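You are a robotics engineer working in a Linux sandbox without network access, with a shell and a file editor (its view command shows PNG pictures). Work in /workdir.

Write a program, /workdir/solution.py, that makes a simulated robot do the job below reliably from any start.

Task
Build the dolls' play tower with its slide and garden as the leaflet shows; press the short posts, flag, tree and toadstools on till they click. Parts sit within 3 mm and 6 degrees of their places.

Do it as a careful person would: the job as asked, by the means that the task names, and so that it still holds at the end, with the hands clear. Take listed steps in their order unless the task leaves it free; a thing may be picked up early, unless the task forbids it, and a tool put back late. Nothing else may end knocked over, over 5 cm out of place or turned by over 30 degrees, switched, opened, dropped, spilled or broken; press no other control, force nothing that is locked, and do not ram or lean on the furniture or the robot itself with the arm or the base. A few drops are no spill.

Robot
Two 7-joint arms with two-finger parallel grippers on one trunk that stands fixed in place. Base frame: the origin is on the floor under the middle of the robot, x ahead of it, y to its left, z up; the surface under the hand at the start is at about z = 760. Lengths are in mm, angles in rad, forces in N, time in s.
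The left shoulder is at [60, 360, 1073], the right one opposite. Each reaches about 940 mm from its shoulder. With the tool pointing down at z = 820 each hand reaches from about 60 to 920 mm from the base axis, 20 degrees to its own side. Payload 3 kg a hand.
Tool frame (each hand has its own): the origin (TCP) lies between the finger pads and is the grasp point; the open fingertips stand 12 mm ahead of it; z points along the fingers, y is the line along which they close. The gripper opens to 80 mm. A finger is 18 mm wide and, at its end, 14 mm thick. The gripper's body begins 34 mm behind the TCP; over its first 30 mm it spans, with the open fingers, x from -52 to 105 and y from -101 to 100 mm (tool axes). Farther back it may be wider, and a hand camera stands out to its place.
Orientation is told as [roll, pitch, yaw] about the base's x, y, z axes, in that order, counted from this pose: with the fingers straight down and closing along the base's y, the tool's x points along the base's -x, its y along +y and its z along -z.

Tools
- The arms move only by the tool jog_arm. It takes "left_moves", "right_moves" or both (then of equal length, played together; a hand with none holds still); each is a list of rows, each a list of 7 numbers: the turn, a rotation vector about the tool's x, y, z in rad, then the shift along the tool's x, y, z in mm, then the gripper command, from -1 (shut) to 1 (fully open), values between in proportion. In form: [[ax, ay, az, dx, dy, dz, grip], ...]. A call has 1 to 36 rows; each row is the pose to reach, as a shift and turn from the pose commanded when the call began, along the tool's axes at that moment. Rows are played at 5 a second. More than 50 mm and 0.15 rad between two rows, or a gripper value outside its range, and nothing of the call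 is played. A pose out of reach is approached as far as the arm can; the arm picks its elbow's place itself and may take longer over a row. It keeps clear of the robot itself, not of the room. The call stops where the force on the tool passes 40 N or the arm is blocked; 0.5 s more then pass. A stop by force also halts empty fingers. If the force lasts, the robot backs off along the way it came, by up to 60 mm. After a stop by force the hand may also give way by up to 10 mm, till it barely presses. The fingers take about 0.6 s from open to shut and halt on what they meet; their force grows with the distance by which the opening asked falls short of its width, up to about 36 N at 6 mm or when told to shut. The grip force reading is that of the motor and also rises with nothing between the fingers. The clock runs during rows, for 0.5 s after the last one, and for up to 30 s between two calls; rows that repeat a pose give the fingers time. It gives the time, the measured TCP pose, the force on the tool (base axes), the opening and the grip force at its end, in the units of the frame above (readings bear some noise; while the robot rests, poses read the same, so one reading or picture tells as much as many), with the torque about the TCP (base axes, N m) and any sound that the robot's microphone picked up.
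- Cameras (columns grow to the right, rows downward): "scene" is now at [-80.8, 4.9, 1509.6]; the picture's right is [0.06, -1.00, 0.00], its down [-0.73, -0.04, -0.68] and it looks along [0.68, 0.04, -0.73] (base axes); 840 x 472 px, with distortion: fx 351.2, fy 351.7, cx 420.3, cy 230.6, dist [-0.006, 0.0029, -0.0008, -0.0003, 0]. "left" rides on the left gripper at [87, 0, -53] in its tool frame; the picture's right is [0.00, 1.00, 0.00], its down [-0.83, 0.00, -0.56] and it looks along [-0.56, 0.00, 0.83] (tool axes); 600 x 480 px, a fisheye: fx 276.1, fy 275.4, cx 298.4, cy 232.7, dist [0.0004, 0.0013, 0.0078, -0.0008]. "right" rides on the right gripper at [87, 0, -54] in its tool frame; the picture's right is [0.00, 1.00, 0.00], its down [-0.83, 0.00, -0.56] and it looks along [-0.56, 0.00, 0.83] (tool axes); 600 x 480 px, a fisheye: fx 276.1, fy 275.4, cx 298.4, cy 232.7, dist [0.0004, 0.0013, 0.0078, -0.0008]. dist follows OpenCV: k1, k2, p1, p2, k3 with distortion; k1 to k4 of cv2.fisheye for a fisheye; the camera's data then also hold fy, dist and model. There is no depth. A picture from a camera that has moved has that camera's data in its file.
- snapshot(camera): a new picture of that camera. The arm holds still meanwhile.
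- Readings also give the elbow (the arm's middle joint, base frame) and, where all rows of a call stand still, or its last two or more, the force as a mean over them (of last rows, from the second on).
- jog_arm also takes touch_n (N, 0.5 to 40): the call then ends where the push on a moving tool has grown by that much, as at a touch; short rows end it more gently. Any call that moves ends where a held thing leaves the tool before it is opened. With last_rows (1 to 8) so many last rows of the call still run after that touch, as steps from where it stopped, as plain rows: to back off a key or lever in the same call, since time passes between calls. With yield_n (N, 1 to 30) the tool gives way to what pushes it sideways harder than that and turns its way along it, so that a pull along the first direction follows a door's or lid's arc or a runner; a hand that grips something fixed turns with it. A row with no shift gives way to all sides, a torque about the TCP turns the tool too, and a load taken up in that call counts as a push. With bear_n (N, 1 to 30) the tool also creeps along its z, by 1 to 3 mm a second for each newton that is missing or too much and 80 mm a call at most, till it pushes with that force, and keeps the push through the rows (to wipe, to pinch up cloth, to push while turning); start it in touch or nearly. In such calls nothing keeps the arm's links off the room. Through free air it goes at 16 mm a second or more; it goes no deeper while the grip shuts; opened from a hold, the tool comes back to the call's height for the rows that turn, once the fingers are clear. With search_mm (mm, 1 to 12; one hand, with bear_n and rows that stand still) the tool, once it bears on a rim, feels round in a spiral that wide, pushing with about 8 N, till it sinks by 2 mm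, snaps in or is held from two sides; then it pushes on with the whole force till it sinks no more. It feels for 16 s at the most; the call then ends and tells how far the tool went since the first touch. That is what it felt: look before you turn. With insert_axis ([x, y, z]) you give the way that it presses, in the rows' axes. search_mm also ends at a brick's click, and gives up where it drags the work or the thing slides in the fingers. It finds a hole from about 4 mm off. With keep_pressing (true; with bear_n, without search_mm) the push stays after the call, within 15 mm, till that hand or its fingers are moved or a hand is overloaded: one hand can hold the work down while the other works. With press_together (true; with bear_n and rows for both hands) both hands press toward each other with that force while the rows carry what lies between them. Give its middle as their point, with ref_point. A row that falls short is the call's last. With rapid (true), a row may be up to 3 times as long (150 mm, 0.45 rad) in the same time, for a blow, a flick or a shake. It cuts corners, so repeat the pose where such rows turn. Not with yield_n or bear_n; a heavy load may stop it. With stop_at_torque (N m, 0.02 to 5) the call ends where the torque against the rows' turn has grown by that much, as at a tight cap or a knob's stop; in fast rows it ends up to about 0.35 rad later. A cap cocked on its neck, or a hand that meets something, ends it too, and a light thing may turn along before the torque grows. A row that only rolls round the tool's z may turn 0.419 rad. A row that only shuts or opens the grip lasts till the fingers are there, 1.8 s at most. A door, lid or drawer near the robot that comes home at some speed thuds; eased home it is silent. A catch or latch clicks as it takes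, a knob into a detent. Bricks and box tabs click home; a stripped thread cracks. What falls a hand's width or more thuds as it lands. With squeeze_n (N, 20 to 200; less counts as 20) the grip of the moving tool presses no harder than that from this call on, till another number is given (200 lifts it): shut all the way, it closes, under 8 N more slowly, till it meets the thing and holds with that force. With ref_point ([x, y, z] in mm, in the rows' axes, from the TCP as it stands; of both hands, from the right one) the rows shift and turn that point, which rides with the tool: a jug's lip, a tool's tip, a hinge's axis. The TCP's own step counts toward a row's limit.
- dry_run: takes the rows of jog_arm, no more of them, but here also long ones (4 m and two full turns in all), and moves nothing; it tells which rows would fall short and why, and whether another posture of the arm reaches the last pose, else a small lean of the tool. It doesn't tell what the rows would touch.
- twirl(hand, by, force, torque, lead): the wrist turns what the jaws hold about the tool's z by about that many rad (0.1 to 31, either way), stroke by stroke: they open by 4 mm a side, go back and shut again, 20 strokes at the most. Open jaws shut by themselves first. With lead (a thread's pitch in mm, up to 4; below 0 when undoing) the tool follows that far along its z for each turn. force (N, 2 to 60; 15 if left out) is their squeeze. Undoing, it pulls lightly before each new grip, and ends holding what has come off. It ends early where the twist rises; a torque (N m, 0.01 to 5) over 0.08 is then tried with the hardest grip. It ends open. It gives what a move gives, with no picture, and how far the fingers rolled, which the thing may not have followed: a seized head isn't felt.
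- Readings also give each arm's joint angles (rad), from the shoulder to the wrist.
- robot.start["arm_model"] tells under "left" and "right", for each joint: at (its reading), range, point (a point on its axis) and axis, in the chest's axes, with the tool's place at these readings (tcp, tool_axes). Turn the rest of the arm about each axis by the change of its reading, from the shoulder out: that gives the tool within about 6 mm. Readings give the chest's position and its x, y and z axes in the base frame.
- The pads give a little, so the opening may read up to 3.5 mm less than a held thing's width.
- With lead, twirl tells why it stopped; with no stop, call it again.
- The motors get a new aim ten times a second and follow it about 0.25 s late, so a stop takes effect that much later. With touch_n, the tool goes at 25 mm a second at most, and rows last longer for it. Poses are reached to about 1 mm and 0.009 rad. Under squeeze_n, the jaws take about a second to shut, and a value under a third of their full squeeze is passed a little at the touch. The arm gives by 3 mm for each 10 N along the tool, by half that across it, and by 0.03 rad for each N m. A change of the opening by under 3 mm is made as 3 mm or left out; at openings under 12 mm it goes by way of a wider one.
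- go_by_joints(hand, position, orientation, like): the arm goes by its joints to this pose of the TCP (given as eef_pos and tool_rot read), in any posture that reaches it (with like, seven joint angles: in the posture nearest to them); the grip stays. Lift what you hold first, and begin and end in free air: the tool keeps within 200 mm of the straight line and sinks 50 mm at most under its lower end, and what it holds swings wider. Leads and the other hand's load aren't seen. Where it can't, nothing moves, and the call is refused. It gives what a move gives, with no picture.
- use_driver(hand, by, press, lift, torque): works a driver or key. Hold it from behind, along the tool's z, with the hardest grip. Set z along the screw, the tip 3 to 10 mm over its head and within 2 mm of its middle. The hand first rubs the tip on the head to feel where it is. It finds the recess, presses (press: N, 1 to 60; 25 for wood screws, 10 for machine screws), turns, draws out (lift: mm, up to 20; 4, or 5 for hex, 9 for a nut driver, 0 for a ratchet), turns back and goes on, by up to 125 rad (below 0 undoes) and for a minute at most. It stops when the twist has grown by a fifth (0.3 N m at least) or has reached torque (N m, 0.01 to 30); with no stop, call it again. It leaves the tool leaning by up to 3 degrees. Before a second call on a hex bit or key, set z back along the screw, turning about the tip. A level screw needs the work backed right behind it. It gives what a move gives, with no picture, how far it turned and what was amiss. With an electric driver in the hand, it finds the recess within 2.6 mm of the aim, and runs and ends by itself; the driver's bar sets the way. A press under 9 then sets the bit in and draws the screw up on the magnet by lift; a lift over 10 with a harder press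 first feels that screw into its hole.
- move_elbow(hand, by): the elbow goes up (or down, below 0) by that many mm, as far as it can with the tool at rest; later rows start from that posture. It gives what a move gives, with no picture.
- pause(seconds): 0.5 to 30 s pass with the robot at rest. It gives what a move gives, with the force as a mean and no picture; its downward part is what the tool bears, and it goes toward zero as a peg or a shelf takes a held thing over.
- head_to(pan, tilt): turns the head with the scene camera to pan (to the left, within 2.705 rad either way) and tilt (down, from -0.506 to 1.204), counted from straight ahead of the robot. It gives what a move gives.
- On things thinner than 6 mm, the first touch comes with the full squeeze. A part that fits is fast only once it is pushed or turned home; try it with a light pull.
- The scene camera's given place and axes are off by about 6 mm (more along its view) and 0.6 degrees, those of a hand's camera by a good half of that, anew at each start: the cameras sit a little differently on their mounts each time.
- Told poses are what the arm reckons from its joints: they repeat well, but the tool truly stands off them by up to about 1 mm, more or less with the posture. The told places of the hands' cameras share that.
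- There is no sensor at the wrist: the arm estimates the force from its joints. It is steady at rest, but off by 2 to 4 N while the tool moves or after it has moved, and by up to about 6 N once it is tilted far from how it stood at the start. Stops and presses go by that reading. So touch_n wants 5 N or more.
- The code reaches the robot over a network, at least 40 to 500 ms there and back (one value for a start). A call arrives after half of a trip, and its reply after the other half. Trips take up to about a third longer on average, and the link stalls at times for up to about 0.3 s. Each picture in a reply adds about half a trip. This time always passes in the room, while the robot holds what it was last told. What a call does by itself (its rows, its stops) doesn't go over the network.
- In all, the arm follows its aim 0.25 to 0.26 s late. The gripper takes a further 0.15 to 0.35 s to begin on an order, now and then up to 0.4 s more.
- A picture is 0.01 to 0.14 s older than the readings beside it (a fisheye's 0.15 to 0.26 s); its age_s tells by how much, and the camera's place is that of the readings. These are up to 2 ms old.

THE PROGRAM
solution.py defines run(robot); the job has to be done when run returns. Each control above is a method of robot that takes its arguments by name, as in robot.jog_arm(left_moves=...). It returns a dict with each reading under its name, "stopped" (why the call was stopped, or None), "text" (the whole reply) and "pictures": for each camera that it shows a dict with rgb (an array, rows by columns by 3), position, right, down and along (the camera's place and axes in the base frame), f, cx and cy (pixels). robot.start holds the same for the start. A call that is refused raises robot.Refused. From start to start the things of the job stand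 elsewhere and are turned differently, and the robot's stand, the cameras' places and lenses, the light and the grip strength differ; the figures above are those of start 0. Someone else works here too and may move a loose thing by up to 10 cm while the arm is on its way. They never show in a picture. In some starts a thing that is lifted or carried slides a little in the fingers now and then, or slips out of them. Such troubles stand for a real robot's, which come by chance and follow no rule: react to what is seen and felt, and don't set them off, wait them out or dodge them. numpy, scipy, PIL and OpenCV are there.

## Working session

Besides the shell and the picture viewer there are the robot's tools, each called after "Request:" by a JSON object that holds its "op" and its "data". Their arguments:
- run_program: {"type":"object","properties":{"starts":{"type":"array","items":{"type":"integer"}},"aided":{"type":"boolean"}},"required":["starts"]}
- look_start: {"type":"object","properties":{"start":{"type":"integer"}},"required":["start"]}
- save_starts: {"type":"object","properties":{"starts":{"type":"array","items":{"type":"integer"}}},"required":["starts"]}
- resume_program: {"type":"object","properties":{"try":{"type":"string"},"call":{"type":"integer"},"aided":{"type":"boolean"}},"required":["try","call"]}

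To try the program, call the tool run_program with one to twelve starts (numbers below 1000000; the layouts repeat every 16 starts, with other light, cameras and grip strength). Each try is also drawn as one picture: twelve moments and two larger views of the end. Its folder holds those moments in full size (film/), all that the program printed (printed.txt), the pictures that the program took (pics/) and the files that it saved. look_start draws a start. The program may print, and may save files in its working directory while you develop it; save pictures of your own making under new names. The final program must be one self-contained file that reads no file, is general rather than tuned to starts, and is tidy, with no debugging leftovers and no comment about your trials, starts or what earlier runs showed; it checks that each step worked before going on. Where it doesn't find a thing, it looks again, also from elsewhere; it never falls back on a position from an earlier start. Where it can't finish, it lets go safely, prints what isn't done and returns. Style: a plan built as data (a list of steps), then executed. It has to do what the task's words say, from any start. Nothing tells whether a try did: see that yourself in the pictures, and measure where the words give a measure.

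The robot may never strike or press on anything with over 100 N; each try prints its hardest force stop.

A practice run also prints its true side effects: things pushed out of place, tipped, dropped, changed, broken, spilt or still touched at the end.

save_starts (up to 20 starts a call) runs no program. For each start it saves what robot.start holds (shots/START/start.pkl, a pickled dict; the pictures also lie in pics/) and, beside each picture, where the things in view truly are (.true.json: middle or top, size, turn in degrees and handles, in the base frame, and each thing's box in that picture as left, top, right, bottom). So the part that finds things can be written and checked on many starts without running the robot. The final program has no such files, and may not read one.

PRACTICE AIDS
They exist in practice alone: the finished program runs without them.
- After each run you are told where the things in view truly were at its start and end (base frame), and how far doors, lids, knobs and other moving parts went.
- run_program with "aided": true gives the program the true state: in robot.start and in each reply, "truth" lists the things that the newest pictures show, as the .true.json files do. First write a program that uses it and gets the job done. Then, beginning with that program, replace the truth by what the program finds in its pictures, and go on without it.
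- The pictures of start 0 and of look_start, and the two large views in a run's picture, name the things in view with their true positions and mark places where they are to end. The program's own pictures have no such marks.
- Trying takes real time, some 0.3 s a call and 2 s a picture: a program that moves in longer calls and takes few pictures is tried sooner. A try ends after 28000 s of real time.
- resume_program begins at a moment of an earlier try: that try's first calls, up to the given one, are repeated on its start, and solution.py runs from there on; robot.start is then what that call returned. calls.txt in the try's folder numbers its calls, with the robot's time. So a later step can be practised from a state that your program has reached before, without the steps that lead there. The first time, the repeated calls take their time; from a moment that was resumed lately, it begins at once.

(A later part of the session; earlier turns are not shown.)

View /workdir/pics/v.png

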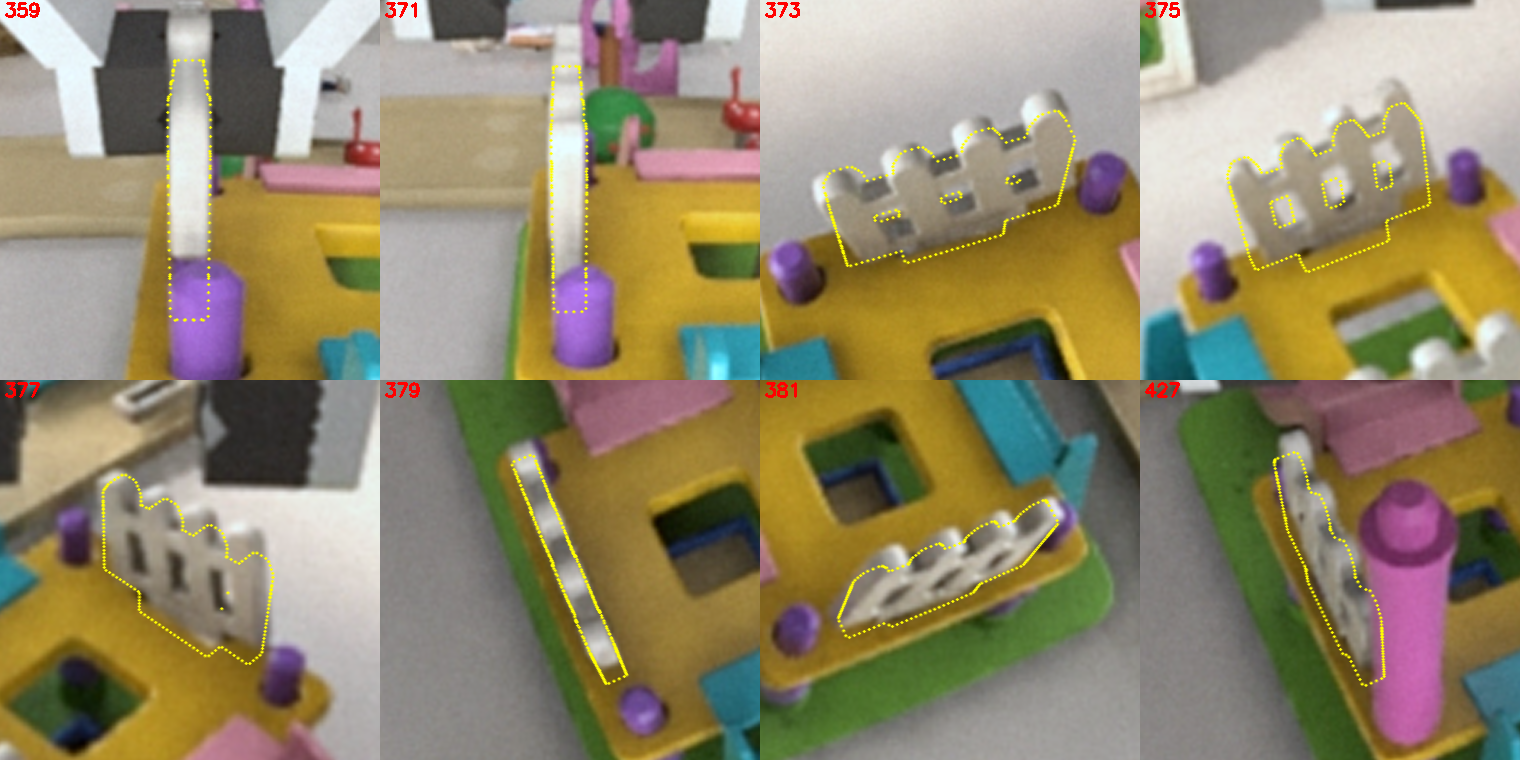

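```bash
cd /workdir; wc -l src/*.py; cat src/h_hands.py
```

```text
   218 src/a_geometry.py
   218 src/b_models.py
   351 src/c_vision.py
   246 src/d_arm.py
   401 src/e_table.py
   296 src/f_planner.py
   220 src/g_survey.py
   387 src/h_hands.py
   210 src/i_builder.py
  2547 total
# ---------------------------------------------------------------------------
# Taking a part and setting it down
# ---------------------------------------------------------------------------

# How far a part may sit from its pose in the hand: as taken, after it has sunk or swung too, and with the fingers open.
AS_TAKEN = (1, 0.7, 0.8, 0.01, 0.012, 0.03)
SUNK = (1.5, 0.7, 8, 0.01, 0.02, 0.03)
SWUNG = (3, 0.7, 6, 0.02, 0.25, 0.05)
CLINGING = (5, 5, 3, 0.03, 0.03, 0.03)
SWINGS = [(0, 0, z, 0, angle, 0) for z in (0, -10) for angle in (0, 0.35, -0.35, 0.7, -0.7)]
# How far the plate, and the parts that take another, may show from their poses.
PLATE_SEEN = (4, 4, 0.5, 0.002, 0.002, 0.03)
HOST_SEEN = (1.5, 1.5, 0.5, 0.004, 0.004, 0.02)
# Places to try round a seat: toward the camera, where it judges worst, and across.
PECKS = [(0, 0, 0)] + [(sign * x, sign * y, 0) for x, y in ((1.8, 0), (0.9, 1.4), (0.9, -1.4), (3.6, 0), (0, 2.8), (2.7, 1.4),
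                                                            (2.7, -1.4), (1.8, 2.8), (1.8, -2.8)) for sign in (1, -1)]
IN_SEAT = 3.5
CLICK_FORCES = (18, 27, 33)
# After so many setbacks in one grip, a part is just laid down.
HOPELESS = 4
CLOSE_VIEWS = [(75, 0, 170), (0, 0, 170), (-85, 5, 170), (-170, 5, 170)]


@dataclass
class Hold:
    """A part between the fingers."""
    arm: Arm
    part: Thing
    grip: Grip
    inside: np.ndarray        # the part's pose in the tool's frame
    taken: np.ndarray         # that pose when it was taken, or when it was last seen to have slid
    setbacks: int = 0

    @property
    def pose(self):
        return self.arm.pose @ self.inside

    @property
    def width(self):
        return self.grip.pinch.width

    @property
    def load(self):
        return apply(self.inside, self.part.kind.solid.surface[::3])

    @property
    def firm(self):
        """Whether the fingers still stand as far apart as the part is wide."""
        return self.arm.width > max(self.width - 4, 0.5 * self.width)

    def tool_for(self, seat, height):
        """The tool's pose at which the part stands at a height over a seat."""
        return shift(z=height) @ aligned(self.part.kind, seat, self.pose) @ inverse(self.inside)


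class Handler(Surveyor):
    """Picks and places parts under the eye of the hand's camera."""

    aim = None                # the reach that a hand is on its way to

    def approach(self, part, reach):
        """Brings the open hand to a part, measuring on the way where it lies."""
        table, arm, self.aim = self.table, reach.arm, reach
        part.pose = reach.part
        relative = inverse(part.pose) @ reach.tool
        self.call_up(arm)
        arm.opening = reach.grip.opening
        ready = reach.tool @ STAND_OFF
        way = Planner(table).way_out(arm, ready, 60, arm.opening)
        self.travel(arm, way.pop())
        views = [self.look(arm)]
        table.review(views[-1], table.things)
        arm.ease(way + [part.pose @ relative @ STAND_OFF])
        views.append(self.look(arm))
        table.review(views[-1], [part])
        pose, result = table.fitted(views, part.kind, part.pose, (3, 3, 0.6, 0.003, 0.003, 0.1), (6, 3, 2), part)
        trace("part", result.values.round(2), round(result.share, 2), round(result.filled, 2), round(result.matched))
        if result.good:
            part.pose = aligned(part.kind, pose, reach.part)
        elif result.filled < 0.35 or len(part.missed_from) < 2:
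            part.miss(views[-1])
            part.lost = True
            raise Trouble(f"the {part.kind.name} does not show clearly")
        part.missed_from.clear()
        tool = part.pose @ relative
        arm.ease([tool @ shift(z=-36), tool], 8)

    def pick(self, part, take):
        arm, grip = take.arm, take.grip
        self.approach(part, take)
        arm.grip(0)
        if abs(arm.width + 0.5 - grip.pinch.width) > min(3.5, 0.6 * grip.pinch.width):
            raise Trouble(f"the fingers shut to {arm.width:.1f} mm")
        x, _, z = apply(inverse(arm.pose) @ part.pose, grip.pinch.point) - apply(inverse(grip.tool), grip.pinch.point)
        inside = shift(x, 0, z) @ inverse(grip.tool)
        self.hold, part.clicked, part.laid_out = Hold(arm, part, grip, inside, inside), False, False

    def snatch(self, part, take):
        """Takes a part by whatever comes between the pads, which serves only to lay it down elsewhere."""
        arm = take.arm
        self.approach(part, take)
        arm.grip(0)
        if arm.width < 1.5:
            raise Trouble("the fingers shut on nothing")
        inside = inverse(arm.pose) @ part.pose
        self.hold = Hold(arm, part, replace(take.grip, pinch=Pinch((0, 0, 0), arm.width + 0.5)), inside, inside, HOPELESS)

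    def lift(self):
        hold = self.hold
        hold.part.pose = hold.pose
        hold.arm.ease([shift(z=self.table.depth(hold.part) + LIFT) @ hold.arm.pose], 8)

    def inspect_hold(self, view):
        """Measures how the part sits between the fingers."""
        hold, kind = self.hold, self.hold.part.kind
        to_camera = inverse(view.pose) @ view.tool
        sights = self.table.sights([view], kind, view.tool @ hold.inside, hold.part)

        def inside(values):
            return hold.taken @ hold.grip.frame @ nudge(values) @ inverse(hold.grip.frame)

        def fitted(sigmas, reaches, start=None):
            return fit(sights, lambda values: [to_camera @ inside(values)] * len(sights), sigmas, reaches, start, 0.6)

        result = firm = fitted(AS_TAKEN, (6, 3, 2))
        for sigmas, start in [(SUNK, None)] + [(SWUNG, start) for start in SWINGS]:
            if start is None or not result.sure and not (kind.pale and result.good):
                other = fitted(sigmas, (30, 14, 6, 3, 2), start)
                if (other.against(result.values) > 8 + 2 * result.against(other.values)
                        and other.share > max(result.share - 0.03, min(2 * firm.share, 0.55)) and other.filled > result.filled - 0.1):
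                    result = other
        trace("hold", *[f"{r.values[:3].round(1)} {(r.values[3:] / DEG).round(1)} {r.share:.2f} {r.filled:.2f} {r.matched:.0f}" for r in [firm] + [result] * (result is not firm)], "SLID" * (result is not firm))
        if not hold.firm or result.share < 0.28:
            raise Trouble("the part is not seen between the fingers")
        hold.inside = inside(result.values)
        if result is not firm:
            hold.taken = hold.inside
        hold.part.pose = hold.pose

    def measure_plate(self, views):
        """Brings the plate's pose up to date. Gives the shift by which the views show it off that level pose."""
        table = self.table
        table.review(views[-1], [table.plate])
        pose, result = table.fitted(views, PLATE, table.plate.pose, PLATE_SEEN, (10, 5, 3, 2))
        trace("plate", result.values[:3], result.values[3:] / DEG, round(result.share, 2), round(result.matched))
        if not result.good and result.sought > 80 and table.plate.miss(views[-1]):
            raise Changed("the plate is not where it was")
        if not result.good or result.sought < 80:
            return np.eye(4)
        table.move_plate(pose)
        return pose @ inverse(table.plate.pose)

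    def find_seat(self, views, step):
        """Where the part has to go, as the plate and the parts that take it show in the views."""
        table = self.table
        seat = self.measure_plate(views) @ table.seat(step)
        sights, poses = [], []
        for host in table.parts:
            if host.step and host.kind is step.host:
                found = table.sights(views, host.kind, host.pose, host)
                sights += found
                poses += [inverse(table.seat(step)) @ host.pose] * len(found)
        if not sights:
            return seat

        def poses_at(values):
            return [inverse(sight[0].pose) @ seat @ nudge(values) @ pose for sight, pose in zip(sights, poses)]

        result = fit(sights, poses_at, HOST_SEEN, (10, 6, 3, 2))
        trace("host", result.values[:3], result.values[3:] / DEG, round(result.share, 2), round(result.matched))
        return seat @ nudge(result.values)

    def carry(self, move):
        """Brings the held part to just over its goal, measuring both on the way. Gives the goal's pose."""
        hold, step, self.aim = self.hold, move.step, move.put
        arm, kind, travel = hold.arm, hold.part.kind, move.travel
        ready = shift(z=travel + LIFT) @ move.put.tool
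        way = Planner(self.table, hold.part).way_out(arm, ready, 35, hold.width, hold.load)
        self.travel(arm, way[-1])
        views, goal = [], move.put.part
        for height in (None, travel + LIFT, travel + 4):
            if height:
                arm.ease([hold.tool_for(goal, height)], 12)
            views = views[-1:] + [self.look(arm)]
            self.inspect_hold(views[-1])
            if not height:
                self.table.review(views[-1], self.others())
            if step:
                goal = self.find_seat(views, step)
            trace("off", (hold.pose - goal)[:3, 3], round(offset_between(kind, goal, hold.pose)[1] / DEG, 1))
            tool = hold.tool_for(goal, 0)
            if not arm.reaches(tool) or Planner(self.table, hold.part).room(arm, tool, hold.grip.opening)[0] < -2:
                raise Changed("the part has slid, so that the hand has no room")
        return goal

    def line_up(self, seat, height):
        """Brings the held part exactly over a seat, coming down to it each time so that the joints rest alike."""
        hold = self.hold
        for _ in range(3):
            goal = hold.tool_for(seat, height)
            if np.linalg.norm((hold.pose - seat)[:2, 3]) < 0.35 and angle_between(goal, hold.arm.pose) < 0.007:
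                break
            hold.arm.move([shift(z=5) @ goal, goal], 10)
        trace("lined", (hold.pose - seat)[:3, 3], round(angle_between(goal, hold.arm.pose) / DEG, 1))

    def sink(self, seat):
        """Lowers the held part till it touches. Gives its height over the seat."""
        hold = self.hold
        hold.arm.push(-UP * (max((hold.pose - seat)[2, 3], 0) + 6), 6)
        trace("sunk", (hold.pose - seat)[:3, 3], hold.arm.force)
        return (hold.pose - seat)[2, 3]

    def feel(self, seat, radius):
        """Lets the held part, which is in touch, feel round for its way in. Gives its height over the seat."""
        arm = self.hold.arm
        arm.play([arm.pose] * 2, bear_n=10, search_mm=radius, insert_axis=[float(v) for v in -arm.pose[2, :3]])
        trace("search", radius, (self.hold.pose - seat)[:3, 3], arm.reply["stopped"])
        return self.sink(seat)

    def insert(self, seat, travel):
        """Lets the held part down into its seat; where it meets a rim, tries round about and then feels for it."""
        arm, lowest, highest = self.hold.arm, math.inf, travel
        across = turn(z=heading(arm.pose))
        for peck in PECKS:
            self.line_up(shift(*apply(across, peck)) @ seat, travel + 4)
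            height = self.sink(seat)
            highest = max(highest, height)
            home = IN_SEAT + min(highest - travel, 4)
            if home < height < lowest - 0.4:
                lowest = height
                arm.press(12)
                height = self.sink(seat)
                if home < height < highest - 1.2:
                    height = self.feel(seat, 2)
            if height < home:
                return
        self.line_up(seat, travel + 4)
        if self.sink(seat) > home and self.feel(seat, 5) > home:
            raise Trouble("the part does not go in")

    def click(self, arm, heard_before):
        """Presses harder and harder till a click is heard. Tells whether one was."""
        for force in CLICK_FORCES:
            if arm.clicks == heard_before:
                z0 = arm.pose[2, 3]  # dev
                arm.press(force)
                trace("pressed", force, round(arm.pose[2, 3] - z0, 1), arm.force)
        return arm.clicks > heard_before

    def centre(self, step):
        """Shifts the seated part, and with it the loose posts under it, to stand plumb over its place on the plate."""
        arm, error = self.hold.arm, (self.table.seat(step) - self.hold.pose)[:3, 3] * [1, 1, 0]
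        if np.linalg.norm(error) > 1:
            arm.push(error * min(2.5 / np.linalg.norm(error), 1), 6)
            trace("centred", error, (self.table.seat(step) - self.hold.pose)[:3, 3])

    def release(self):
        """Opens the fingers and draws them back; if the part comes along, grips it again. Gives a view from there."""
        hold, self.hold = self.hold, None
        arm, part = hold.arm, hold.part
        arm.grip(hold.grip.opening)
        arm.ease([arm.pose @ STAND_OFF])
        view = self.look(arm)
        _, stayed = self.table.fitted([view], part.kind, part.pose, SEATED, without=part)
        _, came = self.table.fitted([view], part.kind, hold.pose, CLINGING, (24, 12, 6, 3, 2), part)
        trace("released", *[f"{r.share:.2f} {r.filled:.2f} {r.matched:.0f}" for r in (stayed, came)])
        if came.good and came.score > stayed.score and not part.clicked:
            arm.grip(0)
            if hold.firm:
                self.hold = hold
                raise Changed(f"the {part.kind.name} clings to a finger")
            arm.grip(hold.grip.opening)
        return view

    def place(self, move):
        hold, step = self.hold, move.step
        arm, part = hold.arm, hold.part
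        goal, heard_before = self.carry(move), arm.clicks
        if move.travel:
            self.insert(goal, move.travel)
        else:
            self.sink(goal)
        if step and step.clicks:
            part.clicked = self.click(arm, heard_before)
        elif step:
            arm.press(9)
        if step and step.sways:
            self.centre(step)
        part.pose, part.doubt = aligned(part.kind, goal, hold.pose), 2.0
        view = self.release()
        if step:
            self.check_seat(part, step, arm, [view, self.look_across(arm, part)])
        elif lean(goal) > 0.01:
            part.pose, part.lost, part.laid_out = self.table.settled(part.kind, part.pose), True, True
        else:
            self.table.review(view, [part])

    def verdicts(self, views, placed):
        """Measures the (part, step) pairs that should be in their seats. Tells for each part in view whether it is."""
        table, found = self.table, {}
        offset = self.measure_plate(views)
        for part, step in placed:
            seat = aligned(part.kind, table.seat(step), part.pose)
            _, result = table.fitted(views, part.kind, offset @ seat, SEATED, (14, 8, 4, 2), part)
            trace("placed", step.name, result.values[:3], result.values[3:] / DEG, round(result.share, 2), round(result.filled, 2), round(result.matched), "plate", table.plate.pose[:3, 3])
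            shows = result.good or result.filled > 0.6 and (part.clicked or part.kind.pale and result.faint)
            if result.sought > 60:
                found[part] = table.sits(replace(part, pose=varied(part.kind, seat, result.values), lost=not shows), step)
        return found

    def check_seat(self, part, step, arm, views):
        """Makes sure that a part sits in its seat: by these views, or else by more from all round."""
        table = self.table
        part.pose = aligned(part.kind, table.seat(step), part.pose)
        first = self.verdicts(views, [(part, step)]).get(part)
        if not first:
            views = self.look_round(arm, part.middle, CLOSE_VIEWS)
            if not self.verdicts(views, [(part, step)]).get(part, first is None):
                pose, result = table.fitted(views, part.kind, part.pose, ANYHOW, (16, 8, 4, 2), part)
                part.step, part.pose, part.lost = None, pose, not result.good
                raise Trouble(f"the {part.kind.name} does not sit in its place")
        part.pose = aligned(part.kind, table.seat(step), part.pose)

    def look_across(self, arm, part):
        """A view of a part that the hand has just left, from a quarter turn round."""
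        spin = arm.spin(arm.pose) / DEG
        return self.look_round(arm, part.middle, [(spin - math.copysign(85, spin + 45), 5, 170)])[0]

    def press_home(self, part, step):
        """Presses with the fingertips on a part that stands in its seat but has not clicked."""
        planner = Planner(self.table, part)
        reaches = [planner.reach(arm, grip, part.kind, part.pose, LIFT) for arm in self.arms for grip in presses(part.kind)]
        reach = min(filter(None, reaches), key=lambda reach: reach.cost + reach.grip.cost, default=None)
        if not reach:
            raise Trouble(f"no hand can press on the {part.kind.name}")
        arm, heard_before = reach.arm, reach.arm.clicks
        self.approach(part, reach)
        arm.push(-UP * 14, 6)
        part.clicked = self.click(arm, heard_before)
        arm.ease([arm.pose @ STAND_OFF])
        self.check_seat(part, step, arm, [self.look(arm), self.look_across(arm, part)])

    def lay_down(self):
        """Lays the held part on a bare piece of the table, leaning the hand where that helps to right it."""
        hold, table = self.hold, self.table
        arm, part = hold.arm, hold.part
        planner, held = Planner(table, part), np.vstack([hold.load, *hand_corners(hold.width)])
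        options = []
        for tilt in np.arange(-30, 61, 15) * DEG:
            attitude = turn(y=-tilt) @ FINGERS_DOWN
            lowest = apply(attitude, held)[:, 2].min()
            fall = apply(attitude, hold.load)[:, 2].min() - lowest
            merit = 8 * lean(part.kind.toppled(attitude @ hold.inside)) + fall / 4 + abs(tilt)
            for (cost, spot), yaw in product(table.free_spots(part)[:5], np.arange(8) * math.pi / 4):
                pose = turn(z=yaw) @ attitude
                pose[:3, 3] = spot - [*apply(pose @ hold.inside, part.kind.solid.middle)[:2], lowest - 5]
                options.append((merit + cost + planner.strain(arm, pose, hold.grip.opening, 50, math.inf), pose))
        cost, pose = min(options, key=lambda option: option[0], default=(math.inf, None))
        if cost < math.inf:
            self.travel(arm, shift(z=50) @ pose)
        arm.touch(arm.path([shift(z=table.height - 10 - apply(arm.pose, held)[:, 2].min()) @ arm.pose], 3.0), 6)
        part.pose, part.lost, part.laid_out = hold.pose, True, False
        self.release()
        part.pose = table.settled(part.kind, part.pose)

    def recover(self, trouble):
        """Brings the hand that was at work into a safe state and sees what has become of the things near it."""
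        hold, aim, self.aim = self.hold, self.aim, None
        if aim and not isinstance(trouble, Changed) and LEFT_THE_TOOL not in str(trouble):
            aim.arm.failures.append(aim.tool)
            if hold:
                hold.setbacks += 1
        if hold:
            hold.arm.grip(0)
            if hold.firm:
                self.lift()
                return
            self.hold, part = None, hold.part
            part.pose, part.lost = shift(z=self.table.height - hold.pose[2, 3]) @ hold.pose, True
        if aim:
            arm = aim.arm
            arm.grip(aim.grip.opening)
            if min(Planner(self.table).room(arm, arm.pose, arm.opening)) < 12:
                arm.ease([arm.pose @ STAND_OFF])
            self.table.review(self.look(arm), self.others())
```

```bash
cd /workdir; cat src/a_geometry.py src/b_models.py
```

```text
import math
from collections.abc import Callable
from contextlib import suppress
from copy import copy
from dataclasses import dataclass, field, replace
from functools import cache, cached_property
from itertools import compress, islice, product

import cv2
import numpy as np
from scipy import ndimage
from scipy.spatial import ConvexHull, cKDTree
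from scipy.spatial.transform import Rotation

# ---------------------------------------------------------------------------
# Poses (4 x 4 matrices, mm)
# ---------------------------------------------------------------------------

UP = np.array([0.0, 0.0, 1.0])
DEG = math.pi / 180
FINGERS_DOWN = np.diag([-1.0, 1.0, -1.0, 1.0])


def shift(x=0.0, y=0.0, z=0.0):
    pose = np.eye(4)
    pose[:3, 3] = x, y, z
    return pose


def turn(x=0.0, y=0.0, z=0.0):
    """The pose that turns by a rotation vector."""
    pose = np.eye(4)
    pose[:3, :3] = cv2.Rodrigues(np.array([x, y, z], float))[0]
    return pose


def turning(direction, onto):
    """The pose that turns one direction onto another by the shortest way."""
    return turn(*Rotation.align_vectors([onto], [direction])[0].as_rotvec())


def nudge(six):
    return shift(*six[:3]) @ turn(*six[3:])


def inverse(pose):
    back = np.eye(4)
    back[:3, :3] = pose[:3, :3].T
    back[:3, 3] = -pose[:3, :3].T @ pose[:3, 3]
    return back


def apply(pose, points):
    return np.asarray(points, float) @ pose[:3, :3].T + pose[:3, 3]


def rotation_vector(pose):
    return Rotation.from_matrix(pose[:3, :3]).as_rotvec()


def unit(vectors):
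    return vectors / (np.linalg.norm(vectors, axis=-1, keepdims=True) + 1e-12)


def heading(pose):
    return math.atan2(pose[1, 0], pose[0, 0])


def lean(pose):
    """The angle between a pose's z axis and the vertical."""
    return math.acos(np.clip(pose[2, 2], -1, 1))


def wrap(angle, period=2 * math.pi):
    return (angle + period / 2) % period - period / 2


def distance(a, b):
    return float(np.linalg.norm(a[:3, 3] - b[:3, 3]))


def angle_between(a, b):
    return float(np.linalg.norm(rotation_vector(inverse(a) @ b)))


def blend(a, b, share):
    """The pose that lies a share of the way from a to b."""
    pose = a @ turn(*rotation_vector(inverse(a) @ b) * share)
    pose[:3, 3] = a[:3, 3] + (b[:3, 3] - a[:3, 3]) * share
    return pose


# ---------------------------------------------------------------------------
# Shapes: unions of convex pieces
# ---------------------------------------------------------------------------

class Shape:
    """A solid that knows its outline from any eye point and what rays and points meet it."""

    def __init__(self, pieces, spacing=1.5):
        planes, self.first, samples = [], [], []
        for piece in pieces:
            hull = ConvexHull(piece)
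            self.first.append(sum(map(len, planes)))
            planes.append(np.unique(hull.equations.round(6), axis=0))
            samples.append(self._edge_samples(hull, spacing))
        self.pieces = pieces
        self.planes = np.vstack(planes).astype(np.float32)
        self.corners = np.vstack(pieces)
        samples = np.vstack(samples)
        samples = samples[self.gap(samples[:, :3]) > -0.05]
        self.points, self.tangents, self.side_a, self.side_b = np.hsplit(samples, 4)
        self.low, self.high = self.corners.min(0), self.corners.max(0)
        self.middle = (self.low + self.high) / 2
        self.radius = np.linalg.norm(self.corners - self.middle, axis=1).max()

    @staticmethod
    def _edge_samples(hull, spacing):
        face, corner = np.nonzero(hull.neighbors > np.arange(len(hull.simplices))[:, None])
        side_a = hull.equations[face, :3]
        side_b = hull.equations[hull.neighbors[face, corner], :3]
        start = hull.points[hull.simplices[face, (corner + 1) % 3]]
        run = hull.points[hull.simplices[face, (corner + 2) % 3]] - start
        count = np.ceil(np.linalg.norm(run, axis=1) / spacing).astype(int)
        count[(side_a * side_b).sum(1) > 1 - 1e-7] = 0
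        edge = np.repeat(np.arange(len(count)), count)
        rank = np.arange(len(edge)) - (np.cumsum(count) - count)[edge] + 0.5
        step = run[edge] / count[edge, None]
        return np.hstack([start[edge] + step * rank[:, None], step, side_a[edge], side_b[edge]])

    @cached_property
    def surface(self):
        """Points all over the surface, about 3 mm apart."""
        points, random = [self.corners, self.points], np.random.default_rng(0)
        for piece in self.pieces:
            faces = piece[ConvexHull(piece).simplices]
            areas = np.linalg.norm(np.cross(faces[:, 1] - faces[:, 0], faces[:, 2] - faces[:, 0]), axis=1) / 2
            faces = np.repeat(faces, (areas / 5).astype(int), axis=0)
            points.append((random.dirichlet((1, 1, 1), len(faces))[..., None] * faces).sum(1))
        points = np.vstack(points)
        points = points[np.unique((points / 3).round(), axis=0, return_index=True)[1]]
        return points[self.gap(points) > -0.05]

    def gap(self, points):
        """About how far the points are from the solid; below 0 inside."""
        heights = points.astype(np.float32) @ self.planes[:, :3].T + self.planes[:, 3]
        return np.maximum.reduceat(heights, self.first, axis=1).min(1)

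    def entry(self, eye, rays):
        """How far from the eye each ray enters the solid; infinite where it misses."""
        slope = rays.astype(np.float32) @ self.planes[:, :3].T
        slope[slope == 0] = 1e-9
        reach = -(self.planes[:, :3] @ eye.astype(np.float32) + self.planes[:, 3]) / slope
        enter = np.maximum.reduceat(np.where(slope < 0, reach, 0), self.first, axis=1)
        leave = np.minimum.reduceat(np.where(slope > 0, reach, np.inf), self.first, axis=1)
        return np.where(enter < leave, enter, np.inf).min(1)

    def outline(self, eye, most=500):
        """Points on the outline, their tangents, and the directions out of it."""
        sight = self.points - eye
        on_rim = np.flatnonzero(((sight * self.side_a).sum(1) > 0) != ((sight * self.side_b).sum(1) > 0))
        on_rim = on_rim[::len(on_rim) // (3 * most) + 1]
        rays = unit(sight[on_rim])
        outward = unit(np.cross(rays, self.tangents[on_rim]))
        outward *= np.sign((outward * (self.side_a + self.side_b)[on_rim]).sum(1))[:, None]
        free = np.isinf(self.entry(eye, rays + 0.001 * outward))
        free[free] = np.isinf(self.entry(eye, (rays + 0.008 * outward)[free]))
        return self.points[on_rim][free], self.tangents[on_rim][free], outward[free]


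def ring(radius, z, x=0.0, y=0.0, sides=24):
    angles = (np.arange(sides) + 0.5) * 2 * math.pi / sides
    return np.column_stack([x + radius * np.cos(angles), y + radius * np.sin(angles), np.full(sides, z)])


def turned(profile, x=0.0, y=0.0, sides=24):
    """A convex piece that is round about z, from (radius, z) pairs."""
    return np.vstack([ring(radius, z, x, y, sides) for radius, z in profile])


def box(xs, ys, zs):
    return np.array([[x, y, z] for x in xs for y in ys for z in zs], float)


def slab(corners, zs):
    """A convex outline in x, y, drawn out along z."""
    return np.array([[x, y, z] for x, y in corners for z in zs], float)


def panel(corners, ys):
    """A convex outline in x, z, drawn out along y."""
    return np.array([[x, y, z] for x, z in corners for y in ys], float)


def rounded(half_x, half_y, radius):
    """The outline of a rectangle with round corners."""
    arc = np.linspace(0, math.pi / 2, 6)
    return [(sx * (half_x - radius + radius * math.cos(a)), sy * (half_y - radius + radius * math.sin(a)))
            for sx in (-1, 1) for sy in (-1, 1) for a in arc]


def rod(radius, low, high, x=0.0, y=0.0):
    return turned([(radius, low), (radius, high)], x, y)


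def both_sides(corners, inner, outer):
    return [panel(corners, (inner, outer)), panel(corners, (-inner, -outer))]


def strip(upper, lower):
    """The four-cornered pieces of the band between two lines of points."""
    return [[upper[k], upper[k + 1], lower[k + 1], lower[k]] for k in range(len(upper) - 1)]


def fourfold(pieces):
    return [apply(turn(z=k * math.pi / 2), piece) for k in range(4) for piece in pieces]


# ---------------------------------------------------------------------------
# The kit (z = 0 at each part's foot)
# ---------------------------------------------------------------------------

@dataclass
class Pinch:
    """A way for the pads to hold a part."""
    point: tuple              # the middle between the pads
    width: float
    yaws: tuple = (0,)        # degrees about the part's z; at 0 the fingers close along its y
    backs: tuple = (2,)       # how far the TCP may stand back from the point, best first
    cost: float = 0.0
    cant: float = 0.0         # by how many degrees a thin wall swings into line with pads that meet it askew
    tilts: tuple = (0, 180)   # the least and the most degrees by which the hand may lean from the part's z
    corner: float = 0.0       # how far the point lies toward the pads' lower corner, with the part on its side


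@dataclass(eq=False)
class Kind:
    """A sort of thing: its shape, its colour and how it can be held."""
    name: str
    colour: str
    pieces: list              # what shows in that colour
    folds: int                # how many turns about z leave it alike; 0 if it is round
    pinches: list = field(default_factory=list)
    body: list = None         # the pieces of the solid, where they differ from those that show
    marks: list = field(default_factory=list)     # (pieces, colour) of patches on it
    screen: Shape = None      # a piece of another colour that may hide some of it
    holder: Shape = None      # what keeps it upright on its tray
    raised: float = 0.0       # how far above the tray's floor that is
    two_faced: bool = False   # whether it looks the same upside down
    pale: bool = False        # whether it is about as white as the table
    head: tuple = None        # the height at which the fingertips can press it home, and their opening

    def __post_init__(self):
        spacing = 3 if np.ptp(np.vstack(self.pieces)) > 150 else 1.5
        self.looks = [(Shape(pieces, spacing), colour) for pieces, colour in [(self.pieces, self.colour)] + self.marks]
        self.solid = Shape(self.body or self.pieces, 3)
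        count = self.folds or 24
        self.turns = [turn(z=2 * math.pi * k / count) for k in range(count)]
        foot = self.solid.corners[self.solid.corners[:, 2] < 0.5]
        self.feet = self.solid.corners - self.solid.surface.mean(0)
        self.stands = np.ptp(foot[:, :2], axis=0).min() > 12

    @cached_property
    def attitudes(self):
        """All the ways in which it can be turned, some 18 degrees apart."""
        rolls = np.arange(0, 2 * math.pi / self.folds, math.pi / 10) if self.folds else [0]
        return [turn(z=toward) @ turn(y=tilt) @ turn(z=roll) for tilt in np.linspace(0, math.pi, 11)
                for toward in np.linspace(0, 2 * math.pi, max(round(20 * math.sin(tilt)), 1), endpoint=False) for roll in rolls]

    def grounded(self, pose):
        """The pose, turned as it is, with the middle over the origin and the lowest point at z = 0."""
        x, y, _ = apply(pose, self.solid.middle)
        return shift(-x, -y, -apply(pose, self.solid.corners)[:, 2].min()) @ pose

    def toppled(self, pose):
        """The pose in which it comes to rest when it is let go on a level floor, turned as given."""
        down = start = -pose[2, :3]
        for step in np.geomspace(0.06, 0.003, 400):
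            foot = self.feet[np.argmax(self.feet @ down)]
            down = unit(down - step * unit(foot - (foot @ down) * down))
        return self.grounded(pose @ turning(down, start))


TOWER = shift(-38, 22)
CORNERS = [(-40, -40), (-40, 40), (40, -40), (40, 40)]
POST_SOCKETS = [(TOWER[0, 3] + x, TOWER[1, 3] + y) for x, y in CORNERS]
TREE_SOCKET = (92, -52)
TOADSTOOL_PINS = [(-84, -60), (-24, -60)]
STONES = [(14, -66), (33, -54), (52, -42)]
TRAY_FLOOR, PLATE_TOP, HOLDER_DEPTH = 4.0, 8.0, 11.0
FALLEN = (40, 140)            # the tilts of the pinches that are meant for a part on its side

TRAY_COUNT = 2
TRAY = Kind("tray", "sand", [box((-182, 182), (-90, 90), (0, 13))], 2)
TRAY_RIM = Shape([box((-182, 182), (side * 86, side * 90), (12, 13)) for side in (-1, 1)]
                 + [box((side * 178, side * 182), (-90, 90), (12, 13)) for side in (-1, 1)], 3)

SOCKET, PIN = Shape([rod(10.2, -1, 11)], 3), Shape([rod(4, 0, 10)], 3)

LAWN = np.vstack([slab(rounded(130, 85, 14), (0, 7)), slab(rounded(129, 84, 13), (8,))])
PLATE = Kind(
    "plate", "lawn", [LAWN], 1,
    body=([LAWN] + [rod(9.5, 8, 20, *at) for at in POST_SOCKETS + [TREE_SOCKET]] + [rod(3.8, 8, 17.5, *at) for at in TOADSTOOL_PINS]
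          + [apply(TOWER, wall) for wall in fourfold([box((23, 25.5), (-25.5, 25.5), (8, 13))])]),
    marks=[([apply(shift(*at) @ turn(z=0.5), rod(1, 8.07, 8.1) * [8, 6, 1]) for at in STONES], "sand")])
PLATE_HOLES = Shape([rod(5.3, 19.2, 19.23, *at) for at in POST_SOCKETS + [TREE_SOCKET]])

SANDPIT = Kind(
    "sandpit", "blue", [box((-22, 22), (-22, 22), (0, 18))], 4,
    [Pinch((x, 0, 13), 44, backs=(7, 9, 10.5), cost=abs(x) / 8) for x in (0, -8, 8)]
    + [Pinch((0, 0, 5), 44, backs=(7, 10.5), cost=1, tilts=(110, 180))])

SHORT_POST = Kind(
    "short post", "purple",
    [turned([(3.7, 0), (4.9, 1.3), (4.9, 11.3)]), rod(8.4, 11.3, 38.3), rod(8.1, 38.3, 56.4), turned([(5, 56.4), (5, 77.7), (3.2, 79.5)])],
    0, [Pinch((0, 0, 50), 15.6, backs=(4, 8, 10.5)), Pinch((0, 0, 67), 10, backs=(8, 10.5), cost=1, tilts=FALLEN),
        Pinch((0, 0, 25), 16.4, backs=(8, 10.5), cost=2, tilts=FALLEN)], holder=SOCKET, raised=1, head=(79.5, 0))

TALL_POST = Kind(
    "tall post", "magenta", [rod(8.4, 0, 17), rod(7.8, 17, 81.5), turned([(5, 81.5), (5, 87.4), (3.4, 89.1)])],
    0, [Pinch((0, 0, 62), 15, backs=(3, 10.5)), Pinch((0, 0, 70), 15, backs=(3,), cost=0.3)]
    + [Pinch((0, 0, z), 15.5, backs=(8, 10.5), cost=1, tilts=FALLEN) for z in (72, 45, 25)], holder=PIN)

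DECK = Kind(
    "deck", "yellow",
    fourfold([slab([(max(x, 46.5), y) for x, y in rounded(52, 52, 6) if x > 0], (0, 8.5)), box((16, 39.5), (-35, 35), (0, 8.5)),
              box((39.5, 46.5), (15.5, 34.2), (0, 8.5)), box((39.5, 46.5), (-34.2, -15.5), (0, 8.5))]),
    4, [Pinch((0, 34, 4), 36, yaws=(0, 180), backs=(7, 9.5))],
    holder=Shape(fourfold([box((-30, 30), (23, 29), (-8, 0))]), 3), raised=8, two_faced=True)

RAILING = Kind(
    "railing", "bright",
    [box((-13.5, 13.5), (-3, 3), (0, 8)), box((-28, 28), (-3, 3), (8, 15)), box((-28, 28), (-3, 3), (29.5, 35))]
    + [panel([(x - 4.5, 15), (x + 4.5, 15), (x + 4.5, 38.5), (x + 2.2, 42.5), (x - 2.2, 42.5), (x - 4.5, 38.5)], (-3, 3))
       for x in (-23.5, -7.9, 7.9, 23.5)],
    2, [Pinch((x, 0, 33), 6, backs=(3, 8, 11), cost=abs(x) / 20, cant=8) for x in (0, -21, 21)]
    + [Pinch((0, 0, 30), 56, yaws=(90,), backs=(4, 10.5), cost=8),
       Pinch((0, 0, 31), 56, yaws=(90,), backs=(12.3,), cost=8, tilts=(45, 75), corner=6.5)],
    holder=Shape([box((-19, 19), (-7, 7), (-1, 8))], 3), raised=1, pale=True)

ROOF = Kind(
    "roof", "teal",
    [np.vstack([box((-56.3, 56.3), (-56.3, 56.3), (9, 12.5)), box((-10.5, 10.5), (-10.5, 10.5), (38,))]), rod(10.7, 38, 50.5),
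     turned([(3.8, 50.5), (3.8, 58.5), (2.9, 59.5)])] + [rod(10.2, 0, 9, *at) for at in CORNERS],
    4, [Pinch((0, 0, 45), 20, yaws=range(0, 90, 15), backs=(7.5, 10))])

TRUNK = Kind(
    "trunk", "brown",
    [turned([(3.7, 0), (5, 1.3), (5, 11.2)]), turned([(9.5, 11.2), (7.5, 17.5)]), turned([(7.5, 17.5), (7, 51)]),
     turned([(7, 51), (7.6, 57)]), turned([(3.9, 57), (3.9, 64.7), (3, 65.7)])],
    0, [Pinch((0, 0, 42), 15, backs=(3, 10.5))] + [Pinch((0, 0, z), 14.5, backs=(8, 10.5), cost=1, tilts=FALLEN) for z in (48, 28)],
    holder=SOCKET, raised=1, head=(65.7, 0))

CROWN = Kind(
    "crown", "leaf", [turned([(12, 10), (20, 13.8), (22.6, 17), (23.1, 30.8), (19.5, 36.9), (10.2, 46.4)]), rod(8.4, 0, 10)],
    0, [Pinch((0, 0, 24), 45.5, backs=(3, 7, 9))], head=(46.2, 0))

CAP, STEM = turned([(15, 14.3), (15, 21), (11, 25), (7.1, 27.9)]), rod(9, 0, 14.3)
TOADSTOOL = Kind(
    "toadstool", "red", [CAP], 0, [Pinch((0, 0, 18), 29.5, backs=(3, 7, 9))],
    body=[CAP, STEM], screen=Shape([STEM], 3), head=(27.9, 0))

FLAG = Kind(
    "flag", "red", [turned([(7.6, 0), (7.6, 13.7), (2, 16)]), rod(1.8, 16, 40.2), panel([(0, 26), (22, 32.5), (0, 39.5)], (-0.7, 0.7))],
    1, [Pinch((0, 0, 9), 15.4, yaws=(0, 180), backs=(6, 8, 10.5))]
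    + [Pinch((0, 0, 9), 15.4, yaws=(by, -by, 180 + by, 180 - by), backs=(6, 8), cost=by / 40) for by in (15, 30)]
    + [Pinch((0, 0, 7), 15.2, yaws=(*range(45, 136, 15), *range(225, 316, 15)), backs=(9, 11.5), cost=1, tilts=FALLEN)],
    holder=PIN, head=(16, 7))

LADDER = Kind(
    "ladder", "teal",
    both_sides([(-23.6, 0), (11, 0), (11, 78.5), (1, 78.5), (-23.6, 8)], 21.3, 24)
    + [box((x, x + 11), (-22, 22), (z - 1.25, z + 1.25)) for x, z in ((-18.6, 16.4), (-12.7, 32.9), (-7, 49.4))]
    + [box((8.5, 27.3), (-24, 24), (65.8, 68.2)), box((20.4, 25), (-14, 14), (58.5, 65.8))],
    1, [Pinch((-2, 0, 58), 48, yaws=(0, 180), backs=(3, 8)), Pinch((-5, 0, 48), 48, yaws=(0, 180), backs=(3, 8), cost=0.5)]
    + [Pinch((-1, y, 42), 24, yaws=(90, 270), backs=(2, 6), cost=3, tilts=FALLEN) for y in (-22.6, 22.6)])
LADDER_TAB = 22.7

SLIDE_WALL = [(-46.6, 78.7), (-35, 74.5), (-24, 66.7), (-8, 51.7), (0, 43.9), (10, 34.8), (20, 27.3), (30, 21.5), (45, 16.5), (63, 13.5)]
SLIDE_BED = [(-46.6, 65.3), (-35, 61.1), (-24, 53.7), (-8, 39.1), (0, 31), (10, 21.7), (20, 13.7), (30, 8), (45, 2.5), (63, 0)]
SLIDE = Kind(
    "slide", "pink",
    [piece for part in strip(SLIDE_WALL, SLIDE_BED) for piece in both_sides(part, 22.5, 25)]
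    + [panel(part, (-22.5, 22.5)) for part in strip([(x, z + 2.8) for x, z in SLIDE_BED], SLIDE_BED)]
    + both_sides([(-46.6, 0), (-24, 0), (-33, 34), (-46.6, 34)], 22.5, 25)
    + both_sides([(-46.6, 34), (-33, 34), (-30, 58), (-46.6, 66)], 22.5, 25)
    + [box((-63.8, -46.6), (-25, 25), (65.6, 68)), box((-61.8, -57), (-14, 14), (58, 65.6))],
    1, [Pinch((-28, 0, 63), 50, yaws=(0, 180), backs=(2, 6))]
    + [Pinch((-34, y, 69), 2.5, yaws=(0, 180), backs=(9, 11), cost=3, cant=13) for y in (-23.75, 23.75)]
    + [Pinch((-39, y, 30), 15, yaws=(90, 270), backs=(4, 7), cost=3, tilts=FALLEN) for y in (-23.75, 23.75)])
SLIDE_TAB = -59.4

KIT = [(ROOF, 1), (DECK, 1), (SLIDE, 1), (LADDER, 1), (CROWN, 1), (SANDPIT, 1), (SHORT_POST, 4), (TALL_POST, 4),
       (TOADSTOOL, 2), (TRUNK, 1), (FLAG, 1), (RAILING, 2)]


# ---------------------------------------------------------------------------
# The plan: the leaflet's steps in their order
# ---------------------------------------------------------------------------

@dataclass(eq=False)
class Step:
    """One part goes to its seat, straight down."""
    name: str
    kind: Kind
    seat: np.ndarray          # in the plate's frame
    travel: float             # from where it first overlaps what takes it down to the seat
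    host: Kind = None         # the parts that take it, if not the plate
    clicks: bool = False
    sways: bool = False       # whether it rests on posts that have play
    inspected: bool = False   # whether all that is built is looked over after it

    @cached_property
    def shape(self):
        """The seated part in the plate's frame."""
        return Shape([apply(self.seat, piece) for piece in self.kind.pieces])


SLOT = 43.0
PLAN = [
    Step("sandpit", SANDPIT, TOWER @ shift(z=8), 5),
    *[Step(f"short post {k + 1}", SHORT_POST, shift(*at, 8.6), 11.5, clicks=True) for k, at in enumerate(POST_SOCKETS)],
    Step("deck", DECK, TOWER @ shift(z=65.2), 22.9, SHORT_POST),
    Step("ladder", LADDER, TOWER @ shift(-SLOT - LADDER_TAB, 0, 8.2), 7.5, DECK),
    Step("slide", SLIDE, TOWER @ shift(SLOT - SLIDE_TAB, 0, 8.2), 8, DECK),
    Step("railing 1", RAILING, TOWER @ shift(0, -SLOT, 66), 8, DECK),
    Step("railing 2", RAILING, TOWER @ shift(0, SLOT, 66), 8, DECK, inspected=True),
    *[Step(f"tall post {k + 1}", TALL_POST, shift(*at, 73.6), 14.3, SHORT_POST) for k, at in enumerate(POST_SOCKETS)],
    Step("roof", ROOF, TOWER @ shift(z=154.6), 8, TALL_POST, sways=True),
    Step("trunk", TRUNK, shift(*TREE_SOCKET, 8.7), 11.5, clicks=True),
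    Step("flag", FLAG, TOWER @ shift(z=205.5), 8.5, ROOF, clicks=True, sways=True),
    *[Step(f"toadstool {k + 1}", TOADSTOOL, shift(*at, 8), 9.5, clicks=True) for k, at in enumerate(TOADSTOOL_PINS)],
    Step("crown", CROWN, shift(*TREE_SOCKET, 65.7), 9, TRUNK, clicks=True, inspected=True),
]
```

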